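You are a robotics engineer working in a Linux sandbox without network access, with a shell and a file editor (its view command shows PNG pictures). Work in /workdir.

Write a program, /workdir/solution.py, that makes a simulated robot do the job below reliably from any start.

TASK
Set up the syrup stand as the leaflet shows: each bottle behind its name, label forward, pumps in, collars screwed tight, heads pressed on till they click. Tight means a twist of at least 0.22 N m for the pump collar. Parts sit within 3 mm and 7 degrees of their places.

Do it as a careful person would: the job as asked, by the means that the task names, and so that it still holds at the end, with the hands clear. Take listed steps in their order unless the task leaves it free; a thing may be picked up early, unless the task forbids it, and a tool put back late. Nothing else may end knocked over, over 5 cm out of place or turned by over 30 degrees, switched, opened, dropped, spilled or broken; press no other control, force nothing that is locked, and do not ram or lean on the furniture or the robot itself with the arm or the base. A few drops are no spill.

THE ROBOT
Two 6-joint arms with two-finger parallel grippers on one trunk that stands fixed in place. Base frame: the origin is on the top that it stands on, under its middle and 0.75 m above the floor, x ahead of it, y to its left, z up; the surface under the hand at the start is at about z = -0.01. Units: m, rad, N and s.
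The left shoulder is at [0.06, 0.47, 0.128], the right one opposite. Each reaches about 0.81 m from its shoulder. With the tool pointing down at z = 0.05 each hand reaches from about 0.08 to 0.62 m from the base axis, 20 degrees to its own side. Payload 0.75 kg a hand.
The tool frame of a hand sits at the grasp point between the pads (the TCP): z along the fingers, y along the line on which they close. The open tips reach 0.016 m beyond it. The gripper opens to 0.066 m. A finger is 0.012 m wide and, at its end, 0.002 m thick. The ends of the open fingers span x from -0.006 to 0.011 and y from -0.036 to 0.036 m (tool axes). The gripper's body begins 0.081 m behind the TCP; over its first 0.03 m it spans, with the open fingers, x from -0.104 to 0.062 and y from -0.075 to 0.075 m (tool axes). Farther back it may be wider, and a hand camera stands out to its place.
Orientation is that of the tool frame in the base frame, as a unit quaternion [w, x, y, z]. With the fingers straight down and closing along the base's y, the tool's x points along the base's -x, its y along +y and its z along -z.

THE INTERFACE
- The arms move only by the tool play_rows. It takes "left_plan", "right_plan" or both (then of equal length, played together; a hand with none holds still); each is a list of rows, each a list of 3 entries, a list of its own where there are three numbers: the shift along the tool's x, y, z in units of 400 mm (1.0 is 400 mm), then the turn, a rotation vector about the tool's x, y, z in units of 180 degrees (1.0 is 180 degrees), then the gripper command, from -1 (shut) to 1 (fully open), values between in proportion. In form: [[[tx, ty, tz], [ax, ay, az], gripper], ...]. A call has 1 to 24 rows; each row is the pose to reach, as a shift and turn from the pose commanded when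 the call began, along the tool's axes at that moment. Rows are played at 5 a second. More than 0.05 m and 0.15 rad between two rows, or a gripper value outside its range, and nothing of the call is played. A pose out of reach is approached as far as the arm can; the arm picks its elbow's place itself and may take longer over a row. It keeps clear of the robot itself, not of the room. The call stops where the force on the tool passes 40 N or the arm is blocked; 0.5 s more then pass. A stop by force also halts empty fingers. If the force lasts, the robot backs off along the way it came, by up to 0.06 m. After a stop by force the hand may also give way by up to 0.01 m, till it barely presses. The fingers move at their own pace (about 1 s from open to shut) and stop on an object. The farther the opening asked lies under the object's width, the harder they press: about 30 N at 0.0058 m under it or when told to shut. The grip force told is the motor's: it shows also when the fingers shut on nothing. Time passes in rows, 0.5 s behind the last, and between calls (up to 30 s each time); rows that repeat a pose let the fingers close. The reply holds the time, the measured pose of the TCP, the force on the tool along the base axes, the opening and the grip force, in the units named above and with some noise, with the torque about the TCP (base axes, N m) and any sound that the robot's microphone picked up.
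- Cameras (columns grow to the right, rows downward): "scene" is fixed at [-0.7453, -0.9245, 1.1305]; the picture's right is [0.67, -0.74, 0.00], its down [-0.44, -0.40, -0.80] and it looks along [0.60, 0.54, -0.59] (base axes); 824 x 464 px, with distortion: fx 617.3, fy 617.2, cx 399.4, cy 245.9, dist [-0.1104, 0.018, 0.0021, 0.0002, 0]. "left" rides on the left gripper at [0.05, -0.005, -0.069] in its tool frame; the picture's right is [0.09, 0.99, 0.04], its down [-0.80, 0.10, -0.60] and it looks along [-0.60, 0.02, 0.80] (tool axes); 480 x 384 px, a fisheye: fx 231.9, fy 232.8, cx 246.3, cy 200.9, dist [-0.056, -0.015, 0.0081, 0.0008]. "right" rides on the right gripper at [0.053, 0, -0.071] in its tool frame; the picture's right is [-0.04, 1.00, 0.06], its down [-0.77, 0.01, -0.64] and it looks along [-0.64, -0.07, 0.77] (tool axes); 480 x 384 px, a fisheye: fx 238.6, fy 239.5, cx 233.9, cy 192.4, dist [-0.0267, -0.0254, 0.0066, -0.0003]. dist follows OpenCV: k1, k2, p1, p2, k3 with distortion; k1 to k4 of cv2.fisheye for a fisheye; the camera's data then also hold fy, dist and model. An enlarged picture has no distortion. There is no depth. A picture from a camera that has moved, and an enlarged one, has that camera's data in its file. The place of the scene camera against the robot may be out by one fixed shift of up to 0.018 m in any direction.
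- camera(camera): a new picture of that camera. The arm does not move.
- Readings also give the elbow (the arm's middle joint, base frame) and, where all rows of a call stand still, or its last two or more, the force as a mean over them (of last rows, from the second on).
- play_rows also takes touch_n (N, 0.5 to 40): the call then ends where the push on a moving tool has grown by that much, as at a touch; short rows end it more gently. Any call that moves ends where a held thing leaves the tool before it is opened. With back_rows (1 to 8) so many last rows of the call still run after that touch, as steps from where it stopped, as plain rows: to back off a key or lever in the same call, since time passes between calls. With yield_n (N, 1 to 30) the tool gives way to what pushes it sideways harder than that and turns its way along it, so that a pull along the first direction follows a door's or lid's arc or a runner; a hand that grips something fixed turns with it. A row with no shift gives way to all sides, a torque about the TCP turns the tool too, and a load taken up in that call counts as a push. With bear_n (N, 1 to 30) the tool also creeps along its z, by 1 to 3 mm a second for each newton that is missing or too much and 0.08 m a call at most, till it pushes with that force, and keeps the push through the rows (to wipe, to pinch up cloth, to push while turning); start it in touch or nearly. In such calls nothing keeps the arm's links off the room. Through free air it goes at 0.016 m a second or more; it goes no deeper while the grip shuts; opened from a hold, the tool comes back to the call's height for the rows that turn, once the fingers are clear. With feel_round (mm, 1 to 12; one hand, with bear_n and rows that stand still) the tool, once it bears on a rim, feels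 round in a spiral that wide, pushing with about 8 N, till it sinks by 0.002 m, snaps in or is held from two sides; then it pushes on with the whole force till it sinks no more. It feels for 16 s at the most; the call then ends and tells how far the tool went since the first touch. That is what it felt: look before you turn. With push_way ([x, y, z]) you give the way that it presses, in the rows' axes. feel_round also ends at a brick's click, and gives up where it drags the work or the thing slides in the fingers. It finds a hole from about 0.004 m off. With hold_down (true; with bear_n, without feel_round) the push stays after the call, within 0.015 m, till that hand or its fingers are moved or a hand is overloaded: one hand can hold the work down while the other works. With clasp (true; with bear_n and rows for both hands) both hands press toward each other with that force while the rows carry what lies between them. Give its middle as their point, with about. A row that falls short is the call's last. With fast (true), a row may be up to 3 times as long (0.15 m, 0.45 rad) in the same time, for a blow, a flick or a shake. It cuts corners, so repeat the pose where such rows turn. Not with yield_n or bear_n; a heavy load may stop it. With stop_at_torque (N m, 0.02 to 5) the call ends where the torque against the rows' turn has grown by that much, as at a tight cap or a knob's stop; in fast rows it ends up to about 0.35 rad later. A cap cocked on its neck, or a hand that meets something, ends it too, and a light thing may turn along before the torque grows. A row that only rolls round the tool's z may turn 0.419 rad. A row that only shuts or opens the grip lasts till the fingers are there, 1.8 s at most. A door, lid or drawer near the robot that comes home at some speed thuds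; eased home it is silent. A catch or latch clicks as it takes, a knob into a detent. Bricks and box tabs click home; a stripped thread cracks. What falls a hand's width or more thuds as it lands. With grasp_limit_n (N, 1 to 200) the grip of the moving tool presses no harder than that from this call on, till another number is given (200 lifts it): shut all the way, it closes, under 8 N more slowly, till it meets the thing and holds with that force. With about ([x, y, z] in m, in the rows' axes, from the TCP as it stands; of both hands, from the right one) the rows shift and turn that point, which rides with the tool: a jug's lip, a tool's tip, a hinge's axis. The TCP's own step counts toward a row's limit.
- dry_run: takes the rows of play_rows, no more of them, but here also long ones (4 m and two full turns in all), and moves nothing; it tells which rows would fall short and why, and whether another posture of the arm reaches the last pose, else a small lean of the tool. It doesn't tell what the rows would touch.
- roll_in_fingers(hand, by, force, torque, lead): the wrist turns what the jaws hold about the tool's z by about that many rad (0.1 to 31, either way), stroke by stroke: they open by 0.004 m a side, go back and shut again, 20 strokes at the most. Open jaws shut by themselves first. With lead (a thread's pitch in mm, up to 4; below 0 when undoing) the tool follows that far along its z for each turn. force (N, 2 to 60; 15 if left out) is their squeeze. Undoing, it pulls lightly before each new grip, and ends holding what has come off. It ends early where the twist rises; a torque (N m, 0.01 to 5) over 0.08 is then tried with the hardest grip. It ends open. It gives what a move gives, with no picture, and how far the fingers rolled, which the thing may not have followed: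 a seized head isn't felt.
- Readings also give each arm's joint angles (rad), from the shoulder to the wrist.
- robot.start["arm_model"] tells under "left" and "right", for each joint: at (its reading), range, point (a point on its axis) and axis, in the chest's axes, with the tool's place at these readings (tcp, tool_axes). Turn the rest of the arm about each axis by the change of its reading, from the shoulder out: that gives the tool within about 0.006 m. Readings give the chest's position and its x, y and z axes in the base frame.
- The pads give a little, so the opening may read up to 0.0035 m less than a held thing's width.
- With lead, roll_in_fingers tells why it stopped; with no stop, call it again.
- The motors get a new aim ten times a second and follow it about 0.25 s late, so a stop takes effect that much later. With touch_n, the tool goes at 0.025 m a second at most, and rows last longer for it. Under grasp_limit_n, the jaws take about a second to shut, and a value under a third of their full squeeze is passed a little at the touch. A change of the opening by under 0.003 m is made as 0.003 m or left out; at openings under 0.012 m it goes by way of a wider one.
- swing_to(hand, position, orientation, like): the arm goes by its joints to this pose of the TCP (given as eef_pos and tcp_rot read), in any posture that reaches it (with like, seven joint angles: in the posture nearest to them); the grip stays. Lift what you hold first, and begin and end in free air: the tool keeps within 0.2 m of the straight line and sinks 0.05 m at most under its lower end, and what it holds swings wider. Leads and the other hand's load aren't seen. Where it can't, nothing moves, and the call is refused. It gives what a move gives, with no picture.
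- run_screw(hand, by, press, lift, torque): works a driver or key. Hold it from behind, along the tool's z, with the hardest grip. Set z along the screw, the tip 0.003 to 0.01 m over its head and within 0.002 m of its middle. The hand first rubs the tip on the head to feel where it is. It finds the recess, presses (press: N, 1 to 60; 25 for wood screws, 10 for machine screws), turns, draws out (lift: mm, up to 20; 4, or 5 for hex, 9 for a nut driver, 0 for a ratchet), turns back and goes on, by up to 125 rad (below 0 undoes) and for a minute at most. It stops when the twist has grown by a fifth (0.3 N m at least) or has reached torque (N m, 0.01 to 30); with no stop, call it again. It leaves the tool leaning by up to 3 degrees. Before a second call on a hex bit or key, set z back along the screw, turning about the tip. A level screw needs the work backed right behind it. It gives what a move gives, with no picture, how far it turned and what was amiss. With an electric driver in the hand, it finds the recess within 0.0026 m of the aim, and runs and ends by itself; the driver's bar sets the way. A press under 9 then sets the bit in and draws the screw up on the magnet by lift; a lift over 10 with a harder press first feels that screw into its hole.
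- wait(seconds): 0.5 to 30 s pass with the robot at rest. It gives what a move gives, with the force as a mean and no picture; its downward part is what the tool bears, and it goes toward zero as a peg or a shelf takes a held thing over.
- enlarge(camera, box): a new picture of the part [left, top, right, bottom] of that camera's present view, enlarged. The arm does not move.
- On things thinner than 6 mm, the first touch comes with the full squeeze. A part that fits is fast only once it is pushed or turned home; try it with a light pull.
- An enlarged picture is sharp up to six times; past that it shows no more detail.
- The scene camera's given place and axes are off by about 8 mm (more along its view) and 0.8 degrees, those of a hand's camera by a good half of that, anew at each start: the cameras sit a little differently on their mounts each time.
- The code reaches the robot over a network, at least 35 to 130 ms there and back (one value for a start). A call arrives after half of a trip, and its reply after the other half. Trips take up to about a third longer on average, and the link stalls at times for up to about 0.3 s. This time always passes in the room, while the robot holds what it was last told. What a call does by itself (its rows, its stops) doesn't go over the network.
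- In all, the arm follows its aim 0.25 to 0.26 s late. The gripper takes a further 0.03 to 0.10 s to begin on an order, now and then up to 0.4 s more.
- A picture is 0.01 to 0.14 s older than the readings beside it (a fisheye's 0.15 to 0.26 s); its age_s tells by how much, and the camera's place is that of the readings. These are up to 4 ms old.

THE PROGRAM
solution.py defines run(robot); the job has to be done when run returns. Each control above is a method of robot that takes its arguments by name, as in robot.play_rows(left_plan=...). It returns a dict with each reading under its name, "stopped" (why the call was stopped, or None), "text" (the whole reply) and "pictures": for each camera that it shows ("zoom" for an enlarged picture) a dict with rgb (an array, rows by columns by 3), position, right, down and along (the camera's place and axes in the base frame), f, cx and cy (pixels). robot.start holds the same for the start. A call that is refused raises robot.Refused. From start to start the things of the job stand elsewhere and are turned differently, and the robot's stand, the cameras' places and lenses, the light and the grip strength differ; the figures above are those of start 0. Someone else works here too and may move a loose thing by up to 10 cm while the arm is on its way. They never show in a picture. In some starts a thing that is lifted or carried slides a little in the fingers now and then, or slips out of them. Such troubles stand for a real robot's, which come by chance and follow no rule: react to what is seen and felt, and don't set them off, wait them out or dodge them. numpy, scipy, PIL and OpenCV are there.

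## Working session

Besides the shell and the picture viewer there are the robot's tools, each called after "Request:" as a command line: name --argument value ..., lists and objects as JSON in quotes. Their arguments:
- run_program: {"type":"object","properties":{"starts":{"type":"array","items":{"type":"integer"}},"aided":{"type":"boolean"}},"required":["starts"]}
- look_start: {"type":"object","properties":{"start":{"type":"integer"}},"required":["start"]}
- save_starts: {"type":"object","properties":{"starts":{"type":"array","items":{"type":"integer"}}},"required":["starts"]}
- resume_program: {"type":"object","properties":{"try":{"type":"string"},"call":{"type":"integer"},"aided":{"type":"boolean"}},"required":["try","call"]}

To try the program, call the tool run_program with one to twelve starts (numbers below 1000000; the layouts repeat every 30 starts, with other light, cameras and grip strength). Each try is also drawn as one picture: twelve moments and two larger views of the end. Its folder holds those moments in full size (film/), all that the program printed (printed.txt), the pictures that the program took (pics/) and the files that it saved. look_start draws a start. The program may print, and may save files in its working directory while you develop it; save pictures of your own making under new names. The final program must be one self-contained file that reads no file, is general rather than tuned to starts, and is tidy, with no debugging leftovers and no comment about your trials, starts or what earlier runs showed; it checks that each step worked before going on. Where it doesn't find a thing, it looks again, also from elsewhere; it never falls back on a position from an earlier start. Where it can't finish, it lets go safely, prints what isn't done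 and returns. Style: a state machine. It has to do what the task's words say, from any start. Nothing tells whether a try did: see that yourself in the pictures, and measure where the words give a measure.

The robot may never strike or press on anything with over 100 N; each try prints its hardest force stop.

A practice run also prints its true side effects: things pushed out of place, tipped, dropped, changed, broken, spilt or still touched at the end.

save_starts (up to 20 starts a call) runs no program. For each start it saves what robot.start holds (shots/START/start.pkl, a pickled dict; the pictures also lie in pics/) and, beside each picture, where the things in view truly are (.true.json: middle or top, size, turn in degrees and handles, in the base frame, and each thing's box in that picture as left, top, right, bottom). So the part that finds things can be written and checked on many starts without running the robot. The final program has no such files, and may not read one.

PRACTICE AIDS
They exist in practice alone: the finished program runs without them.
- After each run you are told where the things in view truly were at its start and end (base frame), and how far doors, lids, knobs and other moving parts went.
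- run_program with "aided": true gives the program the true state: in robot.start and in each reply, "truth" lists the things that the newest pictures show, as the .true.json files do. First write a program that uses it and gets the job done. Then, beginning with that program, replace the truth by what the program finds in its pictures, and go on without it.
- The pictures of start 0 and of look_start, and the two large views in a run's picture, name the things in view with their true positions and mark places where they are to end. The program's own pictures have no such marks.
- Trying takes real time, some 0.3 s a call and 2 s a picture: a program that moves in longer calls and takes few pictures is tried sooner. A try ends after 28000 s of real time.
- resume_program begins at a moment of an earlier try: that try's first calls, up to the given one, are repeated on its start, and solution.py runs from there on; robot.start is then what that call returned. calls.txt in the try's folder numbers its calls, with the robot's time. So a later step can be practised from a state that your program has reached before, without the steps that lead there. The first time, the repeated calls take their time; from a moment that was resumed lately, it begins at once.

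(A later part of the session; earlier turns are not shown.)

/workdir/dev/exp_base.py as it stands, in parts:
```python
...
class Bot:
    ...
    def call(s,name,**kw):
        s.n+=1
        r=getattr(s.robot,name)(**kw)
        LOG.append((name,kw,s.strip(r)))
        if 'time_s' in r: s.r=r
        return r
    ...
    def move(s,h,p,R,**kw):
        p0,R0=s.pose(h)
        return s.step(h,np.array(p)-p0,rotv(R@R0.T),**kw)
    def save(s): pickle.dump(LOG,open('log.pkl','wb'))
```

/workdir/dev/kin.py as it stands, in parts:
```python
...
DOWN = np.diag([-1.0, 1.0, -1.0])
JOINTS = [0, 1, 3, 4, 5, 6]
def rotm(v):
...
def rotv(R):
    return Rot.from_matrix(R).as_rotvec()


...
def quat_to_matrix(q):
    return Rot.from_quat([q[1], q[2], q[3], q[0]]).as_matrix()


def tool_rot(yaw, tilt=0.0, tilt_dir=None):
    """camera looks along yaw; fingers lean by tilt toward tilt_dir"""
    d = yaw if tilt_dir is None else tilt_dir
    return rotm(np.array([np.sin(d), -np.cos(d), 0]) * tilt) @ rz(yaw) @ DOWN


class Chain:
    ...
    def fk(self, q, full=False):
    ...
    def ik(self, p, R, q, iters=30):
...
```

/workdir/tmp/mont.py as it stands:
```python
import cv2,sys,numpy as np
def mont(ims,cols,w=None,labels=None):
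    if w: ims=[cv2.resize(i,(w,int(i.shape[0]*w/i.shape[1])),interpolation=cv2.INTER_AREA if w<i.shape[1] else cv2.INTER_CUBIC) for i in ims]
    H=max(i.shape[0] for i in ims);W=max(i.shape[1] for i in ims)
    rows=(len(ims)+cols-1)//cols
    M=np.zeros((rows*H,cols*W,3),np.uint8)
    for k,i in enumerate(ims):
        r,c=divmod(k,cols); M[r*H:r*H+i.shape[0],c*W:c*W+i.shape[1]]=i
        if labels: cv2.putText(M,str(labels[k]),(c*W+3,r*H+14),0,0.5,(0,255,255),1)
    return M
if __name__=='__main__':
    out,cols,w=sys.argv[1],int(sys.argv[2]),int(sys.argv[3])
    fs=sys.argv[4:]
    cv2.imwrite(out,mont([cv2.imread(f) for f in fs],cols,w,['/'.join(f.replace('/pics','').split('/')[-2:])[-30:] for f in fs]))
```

```bash
cd /workdir
cd dev && cat > study3.py <<'E'
from off import *
for run in sys.argv[1:]:
  L=pickle.load(open(glob.glob(run+'/**/log.pkl',recursive=True)[0],'rb'));st=L[0][2]
  for h in('left','right'):
   for mode in (0,1):
    ch=Chain(st['arm_model'][h],np.array(st['chest position']))
    pc=np.array(st[h+'_eef_pos']);Rc=DOWN.copy();D=[];qp=None;last=st
    for name,kw,r in L:
        if name=='play_rows' and h+'_plan' in kw:
            rows=kw[h+'_plan'];Ra=Rc if mode==0 else quat_to_matrix(last[h+'_tcp_rot'])
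            pose=lambda row:(pc+Ra@np.array(row[0])*.4,rotm(Ra@np.array(row[1])*np.pi)@Rc)
            q,_=ch.ik(np.array(r[h+'_eef_pos']),quat_to_matrix(r[h+'_tcp_rot']),np.array(r[h+'_joint angles'])[JOINTS])
            qc,_=ch.ik(*pose(rows[-1]),q)
            if len(rows)>4 and rows[-1]==rows[-2]:
                qb,_=ch.ik(*pose(rows[-4]),q)
                p0,R0,pts,axs=ch.fk(q,True);J=np.vstack([np.cross(axs,p0-pts).T,axs.T])
                D.append(np.r_[qc-q,qc-qb,J.T@np.r_[r[h+'_contact_force'],r[h+'_ft_torque']]])
            pc,Rc=pose(rows[-1])
        if 'time_s' in r:last=r
    D=np.array(D);o=[]
    for j in range(6):
        m=abs(D[:,6+j])>.01;A=np.c_[np.ones(m.sum()),np.sign(D[m,6+j])];c=np.linalg.lstsq(A,D[m,j],rcond=None)[0]
        c2=np.linalg.lstsq(A,D[m,12+j],rcond=None)[0]
        o.append([*(c*1e3),(D[m,j]-A@c).std()*1e3,c2[1],c2[1]/c[1]])
    o=np.array(o).T;print(run[-8:],h,mode,'bias',o[0].round(1),'fric',o[1].round(1),'res',o[2].round(1),'Nm',o[3].round(2),'kp',o[4].round(0))
E
python3 study3.py ../runs/006_start{3,9,16}
```

```text
6_start3 left 0 bias [  1.4  -7.7   8.   -2.2 -19.5   5.6] fric [0.9 7.7 7.1 3.6 2.3 3.2] res [4.2 5.7 9.6 3.2 6.4 3.7] Nm [-0.04  0.45 -1.96 -0.04  0.09 -0.  ] kp [ -40.   58. -278.  -11.   38.   -1.]
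6_start3 left 1 bias [  3.8  10.6 -57.2  -7.1  31.3  18.3] fric [-0.3 12.7 19.1  3.2  7.4  0.9] res [ 6.1 19.  41.5 10.3 31.2 13.5] Nm [-0.04  0.44 -2.   -0.04  0.09 -0.  ] kp [ 105.   35. -105.  -12.   12.   -2.]
6_start3 right 0 bias [ -1.5  -7.9   8.6   0.3 -17.1   3.1] fric [-0.9  6.1  7.5  2.9  3.6  1. ] res [3.8 5.6 6.1 3.2 5.4 4.6] Nm [ 0.02  0.39 -1.87  0.    0.59 -0.01] kp [ -25.   64. -249.    1.  163.   -8.]
6_start3 right 1 bias [-13.7   3.  -37.3  17.1  32.4  -6.1] fric [3.9 2.1 3.9 0.7 6.3 8.4] res [13.3 12.3 25.2 29.3 29.5 26.1] Nm [ 0.02  0.34 -1.88 -0.01  0.57 -0.01] kp [   6.  163. -487.   -9.   90.   -1.]
6_start9 left 0 bias [  1.   -7.4  10.8   1.  -20.4   5.1] fric [0.2 9.1 5.8 3.6 3.5 4.5] res [3.4 6.2 7.2 2.7 4.9 4.3] Nm [ 0.06  0.36 -1.71 -0.03 -0.05 -0.  ] kp [ 301.   39. -293.   -8.  -14.   -0.]
6_start9 left 1 bias [ 11.2  18.1 -54.  -23.4  25.   19.5] fric [-0.1 21.8 29.1  0.6 23.5  2.7] res [10.9 38.5 77.2 23.3 54.2 22.8] Nm [ 0.06  0.36 -1.73 -0.03  0.15 -0.  ] kp [-567.   16.  -59.  -47.    6.   -1.]
6_start9 right 0 bias [  0.6  -3.6   6.2  -1.6 -16.6   5.4] fric [0.7 6.4 6.5 4.6 3.9 1.2] res [4.5 5.1 5.3 4.8 4.3 6.3] Nm [-0.03  0.13 -1.43 -0.01  0.31 -0.02] kp [ -50.   20. -221.   -2.   79.  -13.]
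6_start9 right 1 bias [-18.2   7.6 -43.2  27.6  49.6  -7.3] fric [-2.5 -2.1 -7.8 -2.4  1.4  0.3] res [17.8 21.5 33.4 36.8 47.3 30.4] Nm [-0.03  0.17 -1.42 -0.01  0.28 -0.02] kp [ 13. -80. 182.   3. 203. -60.]
_start16 left 0 bias [ -0.   -6.8  12.4  -0.5 -24.8   6. ] fric [0.2 5.8 6.6 3.2 2.3 3.5] res [4.5 6.6 7.4 4.1 4.5 7.1] Nm [-0.05  0.4  -1.97 -0.01  0.27 -0.  ] kp [-256.   68. -299.   -4.  114.   -1.]
_start16 left 1 bias [-19.2  24.2 -84.8  17.6  68.2  -6.5] fric [-5.4  5.4 14.4 -6.7  3.9 -3.4] res [20.4 30.1 67.5 25.8 49.9 26.8] Nm [-0.05  0.4  -1.97 -0.02  0.27 -0.  ] kp [  10.   73. -137.    3.   68.    1.]
_start16 right 0 bias [  0.3 -10.1  11.2  -2.7 -20.    7.2] fric [-0.9  7.   4.4  3.   2.2  1. ] res [ 4.9  8.1 11.4  4.6  7.1  6.3] Nm [-0.07  0.3  -1.82 -0.02  0.42  0.  ] kp [  78.   44. -413.   -8.  192.    2.]
_start16 right 1 bias [ -0.2  -3.8 -18.7 -12.6  -3.1  11.4] fric [ 3.9 15.1 16.9  6.4 15.9  9.9] res [ 9.8 15.5 26.5 24.9 24.4 13.5] Nm [-0.07  0.3  -1.79 -0.04  0.41  0.  ] kp [ -17.   20. -105.   -7.   26.    0.]
```

```bash
cd /workdir && cat > dev/exp2.py <<'E'
def run(robot):
    np.set_printoptions(precision=1,suppress=True,linewidth=200)
    b=Bot(robot); h='right'; ch=b.chain[h]; rng=np.random.default_rng(0)
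    out=open('out.txt','w')
    def pr(*a): print(*a,file=out)
    C=[b.pose(h)[0],DOWN.copy()]
    def play(poses,**kw):
        rows=[[list(C[1].T@(p-C[0])/.4),list(rotv(C[1].T@R)/np.pi),1] for p,R in poses]
        r=b.call('play_rows',right_plan=rows,**kw); C[:]=poses[-1]; return r
    def line(p,R,n): 
        w=rotv(R@C[1].T); return [(C[0]+(p-C[0])*s,rotm(w*s)@C[1]) for s in (1-np.cos(np.pi*np.arange(1,n+1)/n))/2]
    def show(tag,r):
        p,R=b.pose(h);q,_=ch.ik(p,R,b.q(h));qc,_=ch.ik(*C,q)
        pr(tag,r['time_s'],'cmd',(C[0]-P0)*1e3,'got',(p-P0)*1e3,'dq',(qc-q)*1e3,'F',r[h+'_contact_force'],r['stopped'] or '')
    try:
        b.move('left',[0.3,0.42,0.27],tool_rot(0))
        P0=np.array([.34,-.08,.17]);R0=tool_rot(.3)
        show('go',play(line(P0,R0,12)))
        for i in range(2): show('wait',b.call('wait',seconds=3))
        for ax in range(3):
            for d in [2,2,2,2,-2,-2,-2,-2,]:
                show('s',play(line(C[0]+np.eye(3)[ax]*d*1e-3,R0,2)))
        show('wait',b.call('wait',seconds=10))
        show('still',play([tuple(C)]*5))
        q0,_=ch.ik(*C,b.q(h))
        for d in [4,8,12,16,20,22,24,20,16,12,8,4,0,-2,-4]:
            show('j%d'%d,play(line(*ch.fk(q0+d*1e-3),2)))
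    finally:
        b.save();out.close()
E
cat dev/kin.py dev/exp_base.py dev/exp2.py > solution.py
```

```text
(no output)
```

Request:
run_program --starts '[9]' --aided true

```text
start 9: the program ran to its end; ended at 63 s after 45 calls; force stops 0; side effects: none; picture: runs/007_start9/film.png
truly, at the start (base frame, m): vanilla syrup bottle middle [0.223, 0.15, 0.051], turned -75.0 degrees; syrup pump middle [0.277, -0.358, 0.076], turned 76.0 degrees; cherry syrup bottle middle [0.382, 0.114, 0.051], turned -24.0 degrees; syrup pump middle [0.319, -0.388, 0.076], turned 135.0 degrees; mint syrup bottle middle [0.375, 0.241, 0.051], turned 6.0 degrees; syrup pump middle [0.362, -0.418, 0.076], turned -57.0 degrees; pump collar middle [0.301, 0.138, 0.001], turned -122.0 degrees; pump head middle [0.216, -0.023, 0.003], turned -93.0 degrees; pump collar middle [0.29, -0.006, 0.001], turned -71.0 degrees; pump head middle [0.325, -0.269, 0.003], turned -90.0 degrees; pump collar middle [0.293, 0.065, 0.001], turned -53.0 degrees; pump head middle [0.215, -0.155, 0.003], turned -116.0 degrees; pump holder middle [0.319, -0.388, 0.05], turned -35.0 degrees; syrup stand middle [0.375, -0.072, 0.008], turned -94.0 degrees; syrup stand leaflet middle [0.573, -0.134, 0.125], turned -90.0 degrees; wooden hopper lid middle [0.317, 0.362, 0.003], turned -112.0 degrees
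truly, at the end (base frame, m): vanilla syrup bottle middle [0.223, 0.15, 0.051], turned -75.0 degrees; syrup pump middle [0.277, -0.358, 0.076], turned 76.0 degrees; cherry syrup bottle middle [0.382, 0.114, 0.051], turned -24.0 degrees; syrup pump middle [0.319, -0.388, 0.076], turned 135.0 degrees; mint syrup bottle middle [0.375, 0.241, 0.051], turned 6.0 degrees; syrup pump middle [0.362, -0.418, 0.076], turned -57.0 degrees; pump collar middle [0.301, 0.138, 0.001], turned -122.0 degrees; pump head middle [0.216, -0.023, 0.003], turned -93.0 degrees; pump collar middle [0.29, -0.006, 0.001], turned -71.0 degrees; pump head middle [0.325, -0.269, 0.003], turned -90.0 degrees; pump collar middle [0.293, 0.065, 0.001], turned -53.0 degrees; pump head middle [0.215, -0.155, 0.003], turned -116.0 degrees; syrup stand middle [0.375, -0.072, 0.008], turned -94.0 degrees; syrup stand leaflet middle [0.573, -0.134, 0.125], turned -90.0 degrees; rubber bellows middle [0.326, 0.463, 0.01], turned -110.0 degrees; wooden hopper lid middle [0.317, 0.362, 0.003], turned -112.0 degrees
```

```bash
cd /workdir && cat $(find runs/007* -name out.txt)
```

```text
go 5.6 cmd [ 0. -0.  0.] got [-1.2 -1.9 -0.2] dq [  0.9  -1.2   1.1  -1.5 -12.6   2. ] F [-4.2, -5.7, -0.8] 
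wait 9.2 cmd [ 0. -0.  0.] got [-0.8 -1.4  0. ] dq [  0.4  -2.6   4.1  -0.1 -12.8   1.4] F [-4.2, -6.2, -2.4] 
wait 12.7 cmd [ 0. -0.  0.] got [-0.8 -1.4  0. ] dq [  0.4  -2.6   4.1  -0.1 -12.8   1.4] F [-3.7, -5.6, -2.6] 
s 13.7 cmd [ 2. -0.  0.] got [-0.8 -1.4  0. ] dq [ -3.    2.1  -3.4  -0.2 -10.   -1.9] F [-4.6, -5.7, -1.8] 
s 14.7 cmd [ 4. -0.  0.] got [ 0.8 -1.2  0. ] dq [-3.9  2.4 -3.9 -0.1 -9.8 -2.8] F [-3.7, -6.4, -2.0] 
s 15.7 cmd [ 6. -0.  0.] got [ 2.2 -0.8 -0.2] dq [-5.4  2.5 -4.8 -0.1 -9.  -4.3] F [-4.3, -6.8, -2.8] 
s 16.7 cmd [ 8. -0.  0.] got [ 4.7 -0.5  1. ] dq [ -4.9   2.7  -1.1  -0.1 -10.1  -3.8] F [-3.8, -5.8, -2.0] 
s 17.6 cmd [ 6. -0.  0.] got [ 4.8 -0.4  0.9] dq [ -1.5  -5.   11.   -0.1 -17.3  -0.5] F [-0.3, 3.0, 2.1] 
s 18.6 cmd [ 4. -0.  0.] got [ 3.7 -0.2 -0.1] dq [  0.3  -9.   14.   -1.5 -17.8   1.4] F [1.3, 3.5, 1.3] 
s 19.6 cmd [ 2. -0.  0.] got [ 1.8 -0.2 -1.8] dq [ -0.  -12.7  14.3  -0.1 -18.6   1. ] F [3.9, 3.6, 2.0] 
s 20.6 cmd [ 0. -0.  0.] got [ 0.1 -0.1 -4.6] dq [  0.4 -18.4  14.1  -0.3 -18.3   1.4] F [4.5, 4.8, 1.6] 
s 21.6 cmd [0. 2. 0.] got [-1.5  0.7 -4.9] dq [ -0.8 -10.8   0.9  -0.4 -12.7   0.2] F [-1.3, -1.3, -1.0] 
s 22.6 cmd [0. 4. 0.] got [-1.9  1.6 -4.2] dq [ -0.2  -6.2  -4.2  -0.4 -12.2   0.9] F [-2.4, -4.1, -1.9] 
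s 23.6 cmd [0. 6. 0.] got [-0.7  3.1 -0.1] dq [ 2.4  2.1 -3.8 -0.2 -9.6  3.4] F [-3.9, -6.3, -1.9] 
s 24.6 cmd [0. 8. 0.] got [-0.2  5.5  0.4] dq [  2.1  -1.6   3.8   1.2 -15.    5.5] F [-4.0, -5.6, -2.0] 
s 25.5 cmd [0. 6. 0.] got [-0.2  5.5  0.5] dq [ -0.2  -8.3  15.1   1.2 -19.5   3.1] F [0.0, 0.9, 1.7] 
s 26.5 cmd [0. 4. 0.] got [-1.1  4.3 -3. ] dq [ -2.6 -15.9  15.5   1.  -20.9   0.7] F [3.4, 5.2, 2.1] 
s 27.5 cmd [0. 2. 0.] got [-1.3  3.2 -5.2] dq [ -4.1 -20.7  15.9   1.  -19.3  -0.7] F [3.6, 4.6, 1.1] 
s 28.5 cmd [ 0. -0.  0.] got [-0.6  1.  -8.2] dq [ -2.  -29.9  20.5  -0.5 -24.6  -0.7] F [4.5, 7.1, 1.4] 
s 29.5 cmd [ 0. -0.  2.] got [-0.6  0.9 -8.2] dq [ -1.9 -29.7  13.5  -0.5 -17.8  -0.6] F [2.7, 3.4, -0.9] 
s 30.5 cmd [ 0. -0.  4.] got [-0.8  0.6 -8.1] dq [ -2.5 -27.2   3.1   0.9  -8.5  -1.1] F [3.8, 5.6, -0.3] 
s 31.5 cmd [ 0. -0.  6.] got [-1.3 -0.1 -7. ] dq [ -1.9 -29.3   3.4  -0.5 -13.7   1.4] F [0.9, 2.1, -2.7] 
s 32.4 cmd [ 0. -0.  8.] got [-2.  -0.7 -6.3] dq [ -2.9 -29.   -1.6   0.8 -13.3   0.4] F [0.2, 1.2, -3.5] 
s 33.4 cmd [ 0. -0.  6.] got [-1.7 -0.5 -5.6] dq [ -2.1 -26.9   4.1  -0.5 -16.9   1.3] F [1.0, 3.2, -2.4] 
s 34.4 cmd [ 0. -0.  4.] got [-1.4 -0.1 -5.6] dq [ -2.  -26.6  10.4  -0.5 -20.6  -0.7] F [2.7, 4.3, -0.2] 
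s 35.4 cmd [ 0. -0.  2.] got [-0.8  0.6 -7.1] dq [ -1.9 -28.1  14.6  -0.4 -20.4   1.4] F [5.9, 8.2, 1.8] 
s 36.4 cmd [ 0. -0.  0.] got [-0.6  1.2 -8.1] dq [ -2.3 -28.3  18.2  -0.4 -21.1   1. ] F [4.4, 6.7, 1.9] 
wait 47.0 cmd [ 0. -0.  0.] got [-0.6  1.2 -8.1] dq [ -2.3 -28.3  18.2  -0.4 -21.1   1. ] F [5.6, 6.2, 1.7] 
still 48.5 cmd [ 0. -0.  0.] got [-0.6  1.2 -8.1] dq [ -2.3 -28.3  18.2  -0.4 -21.1   1. ] F [5.3, 6.1, 1.5] 
j4 49.5 cmd [-3.1  0.4 -3.1] got [ -1.7   0.6 -10.9] dq [  0.6 -24.6  13.4   3.5 -13.5   5.9] F [2.5, 1.8, -1.6] 
j8 50.5 cmd [-6.1  0.7 -6.2] got [ -4.    0.4 -12.4] dq [  2.8 -20.5  12.    3.  -11.2   6.2] F [4.3, 5.8, 1.0] 
j12 51.5 cmd [-9.2  1.1 -9.2] got [ -8.    0.4 -15.5] dq [  1.9 -18.    7.6   2.4 -10.    7.4] F [4.3, 5.9, 0.6] 
j16 52.5 cmd [-12.3   1.3 -12.3] got [-11.9   1.5 -16.7] dq [  0.4 -13.4   6.4   0.3  -6.8   6.1] F [1.7, 1.7, 0.4] 
j20 53.5 cmd [-15.4   1.6 -15.2] got [-14.5   1.4 -16.6] dq [  1.9 -10.9  12.7  -0.3 -13.3   7.7] F [1.9, 1.8, 1.0] 
j22 54.5 cmd [-17.    1.7 -16.7] got [-16.2   0.8 -18.4] dq [  1.8  -8.    6.9   1.3 -10.1   7.7] F [1.1, 1.9, 0.7] 
j24 55.5 cmd [-18.5   1.8 -18.2] got [-17.9   1.4 -18.8] dq [-0.3 -5.4  6.5  4.3 -7.7  5.5] F [1.7, 2.4, 1.1] 
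j20 56.4 cmd [-15.4   1.6 -15.2] got [-17.9   0.7 -18. ] dq [ -3.4  -9.2   4.7   0.3 -16.9   2.3] F [0.3, -0.1, 0.7] 
j16 57.4 cmd [-12.3   1.3 -12.3] got [-15.6   0.2 -18.2] dq [ -2.4 -13.4   0.5  -4.6 -16.4   3.4] F [-1.2, 0.0, -0.3] 
j12 58.4 cmd [-9.2  1.1 -9.2] got [-12.3   0.5 -17.6] dq [ -3.  -17.9  -0.1  -3.8 -13.5   2.7] F [-1.7, -2.0, -2.8] 
j8 59.4 cmd [-6.1  0.7 -6.2] got [ -9.4  -0.4 -16. ] dq [ -3.4 -20.8  -0.3  -1.9 -17.    0.1] F [1.3, 1.4, -0.6] 
j4 60.4 cmd [-3.1  0.4 -3.1] got [ -5.8  -0.3 -15.4] dq [ -2.2 -25.4  -0.9  -3.9 -13.9   3.3] F [1.9, 3.3, -1.6] 
j0 61.4 cmd [-0. -0. -0.] got [ -3.3  -1.4 -12.9] dq [ -1.3 -23.2  -6.2  -6.1 -12.9   4.1] F [2.9, 4.1, -1.7] 
j-2 62.4 cmd [ 1.5 -0.2  1.6] got [ -1.2  -0.8 -10.2] dq [ -2.9 -24.9   0.4  -2.4 -15.5   2.4] F [-0.3, 0.3, -3.0] 
j-4 63.3 cmd [ 3.  -0.4  3.1] got [  0.3  -1.6 -10. ] dq [ -2.  -26.6  -1.3  -2.8 -16.7   3.2] F [1.2, 3.1, -2.0] 
```

```bash
cd /workdir/dev && cat > study4.py <<'E'
from off import *
run=sys.argv[1];h='right'
L=pickle.load(open(glob.glob(run+'/**/log.pkl',recursive=True)[0],'rb'));st=L[0][2]
ch=Chain(st['arm_model'][h],np.array(st['chest position']))
pc=np.array(st[h+'_eef_pos']);Rc=DOWN.copy();q0=None
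for name,kw,r in L:
    if name=='play_rows' and h+'_plan' in kw:
        row=kw[h+'_plan'][-1];pc,Rc=pc+Rc@np.array(row[0])*.4,Rc@rotm(np.array(row[1])*np.pi)
        qj=np.array(r[h+'_joint angles'])[JOINTS]
        q,_=ch.ik(np.array(r[h+'_eef_pos']),quat_to_matrix(r[h+'_tcp_rot']),qj)
        qc,_=ch.ik(pc,Rc,q)
        if q0 is None:q0=q
        p0,R0,pts,axs=ch.fk(q,True);J=np.vstack([np.cross(axs,p0-pts).T,axs.T])
        f=lambda a,n=5,d=1:' '.join(f'{x:{n}.{d}f}' for x in a)
        print(f((qc-q0)*1e3,3,0),'|',f((q-q0)*1e3),'|',f(J.T@np.r_[r[h+'_contact_force'],r[h+'_ft_torque']],5,2))
E
python3 study4.py ../runs/007_start9
```

```text
  1  -1   1  -2 -13   2 |   0.0   0.0   0.0   0.0   0.0   0.0 |  0.04 -0.03  1.58  0.11  1.30 -0.00
 -2   3  -6  -2 -10  -1 |   0.5   1.4  -3.0  -1.4   0.1   0.5 |  0.19  0.40  1.88  0.13  1.31  0.01
 -6   8 -14  -2  -7  -5 |  -1.9   5.8 -10.0  -1.5   2.8  -1.9 | -0.40  0.48  1.92 -0.10  1.29  0.04
 -9  13 -22  -2  -4  -8 |  -3.8  10.5 -16.8  -1.5   5.0  -3.8 | -0.24  0.88  2.34 -0.02  1.47 -0.00
-12  18 -29  -2  -1 -11 |  -7.6  15.1 -28.3  -1.5   9.0  -7.6 | -0.17  0.53  1.86  0.00  1.25 -0.00
 -9  13 -22  -2  -4  -8 |  -7.7  18.0 -32.6  -1.5  13.2  -7.6 |  0.91 -0.78 -0.94  0.49 -0.31  0.06
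 -6   8 -14  -2  -7  -5 |  -6.2  17.1 -27.9  -0.1  10.8  -6.1 |  0.47 -0.44 -1.08  0.25 -0.68  0.02
 -2   3  -6  -2 -10  -1 |  -2.4  16.1 -20.6  -1.4   8.7  -2.4 | -0.52 -0.64 -1.54 -0.18 -0.91  0.01
  1  -1   1  -2 -13   2 |   0.5  17.2 -12.9  -1.3   5.6   0.5 | -0.43 -0.35 -1.65 -0.16 -1.13  0.02
  3   5  -9  -2  -9   4 |   4.2  16.1 -10.1  -1.2   3.9   4.2 |  0.14  0.39  0.65  0.11  0.33  0.01
  6  12 -20  -2  -5   7 |   5.9  18.1 -15.6  -1.2   7.5   5.9 | -0.15  0.64  1.44 -0.04  0.84 -0.05
  8  19 -31  -2  -1   9 |   5.8  16.4 -26.8  -1.4   9.0   5.8 | -0.25  0.46  1.92 -0.13  1.33  0.02
 11  25 -41  -2   4  12 |   8.4  26.8 -45.3  -2.7  18.5   6.1 |  0.02  0.56  1.85 -0.01  1.25  0.00
  8  18 -31  -2  -1   9 |   8.4  26.8 -45.6  -2.7  18.8   6.1 |  0.27 -0.77 -0.63  0.07 -0.12 -0.02
  6  12 -20  -2  -5   7 |   8.4  27.7 -35.3  -2.6  16.1   6.1 |  0.12 -0.60 -1.71  0.02 -1.06 -0.01
  3   5  -9  -2  -9   4 |   7.4  26.0 -25.2  -2.5  10.5   5.2 | -0.17 -0.17 -1.38 -0.07 -1.01  0.04
  1  -1   1  -2 -13   2 |   3.0  28.7 -19.3  -1.1  11.9   2.7 |  0.22 -0.23 -1.99  0.06 -1.50  0.00
  1  -1  -5  -2  -6   2 |   2.8  28.4 -18.8  -1.1  11.6   2.6 | -0.09  0.43 -0.79 -0.08 -1.02 -0.02
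  1  -1 -12  -2   1   2 |   3.4  25.8 -14.9  -2.5   9.0   3.1 |  0.09  0.20 -1.50  0.01 -1.53 -0.01
  1  -1 -18  -2   7   2 |   2.8  27.9 -21.8  -1.0  20.9   0.5 |  0.19  1.22  0.18  0.04 -0.62  0.04
  1  -1 -25  -2  14   2 |   3.8  27.6 -23.6  -2.4  27.2   1.6 |  0.25  1.59  0.67  0.09 -0.37  0.01
  1  -1 -18  -2   7   2 |   3.0  25.5 -22.6  -1.0  24.0   0.7 |  0.47  1.36  0.14  0.15 -0.56  0.03
  1  -1 -12  -2   1   2 |   3.0  25.2 -22.2  -1.0  21.1   2.7 |  0.14  0.44 -0.83  0.02 -0.86  0.00
  1  -1  -5  -2  -6   2 |   2.8  26.8 -19.9  -1.1  14.3   0.6 | -0.02 -0.34 -2.45 -0.06 -1.83  0.00
  1  -1   1  -2 -13   2 |   3.2  27.1 -17.0  -1.1   8.4   1.0 |  0.16 -0.48 -2.07 -0.03 -1.43 -0.01
  1  -1   1  -2 -13   2 |   3.2  27.1 -17.0  -1.1   8.4   1.0 | -0.35 -0.34 -2.00 -0.22 -1.48 -0.02
  5   3   5   2  -9   6 |   4.3  27.4  -8.2  -1.1   4.8   0.1 | -0.45  0.72 -0.28 -0.24 -0.73 -0.03
  9   7   9   6  -5  10 |   6.1  27.3  -2.8   3.4   6.5   3.8 | -0.05 -0.34 -1.90 -0.10 -1.51 -0.03
 13  11  13  10  -1  14 |  11.0  28.8   5.6   8.1   9.3   6.6 | -0.07 -0.08 -1.73 -0.06 -1.44  0.00
 17  15  17  14   3  18 |  16.5  28.2  10.9  14.2  10.1  11.9 | -0.18 -0.31 -0.81 -0.18 -0.65 -0.03
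 21  19  21  18   7  22 |  19.0  29.7   8.6  18.8  20.6  14.3 | -0.27 -0.56 -0.99 -0.13 -0.65 -0.00
 23  21  23  20   9  24 |  21.1  28.8  16.3  19.2  19.4  16.3 |  0.07 -0.36 -0.76  0.02 -0.51 -0.00
 25  23  25  22  11  26 |  25.2  28.2  18.6  18.1  19.0  20.5 | -0.04 -0.55 -1.05  0.01 -0.67 -0.00
 21  19  21  18   7  22 |  24.4  28.0  16.5  18.1  24.2  19.7 | -0.12 -0.18 -0.07 -0.07  0.14 -0.02
 17  15  17  14   3  18 |  19.4  28.2  16.7  19.0  19.7  14.6 |  0.43  0.24  0.35  0.19  0.25  0.04
 13  11  13  10  -1  14 |  16.0  28.7  13.3  14.3  12.8  11.3 |  0.09  1.14  1.24  0.09  0.36  0.03
  9   7   9   6  -5  10 |  12.4  27.6   9.5   8.3  12.3   9.9 | -0.15  0.46 -0.11 -0.02 -0.25  0.02
  5   3   5   2  -9   6 |   7.1  28.2   6.1   6.4   5.2   2.7 |  0.16  0.92 -0.30  0.13 -0.72 -0.00
  1  -1   1  -2 -13   2 |   2.3  22.0   7.4   4.6   0.2  -2.1 | -0.03  1.09 -0.44  0.08 -0.88  0.04
 -1  -3  -1  -4 -15  -0 |   1.8  21.7  -1.2  -1.2   0.8  -2.4 |  0.25  1.30  0.72  0.11 -0.17 -0.05
 -3  -5  -3  -6 -17  -2 |  -1.0  21.4  -1.5  -2.7  -0.1  -5.3 |  0.38  1.14 -0.02  0.10 -0.58  0.02
```

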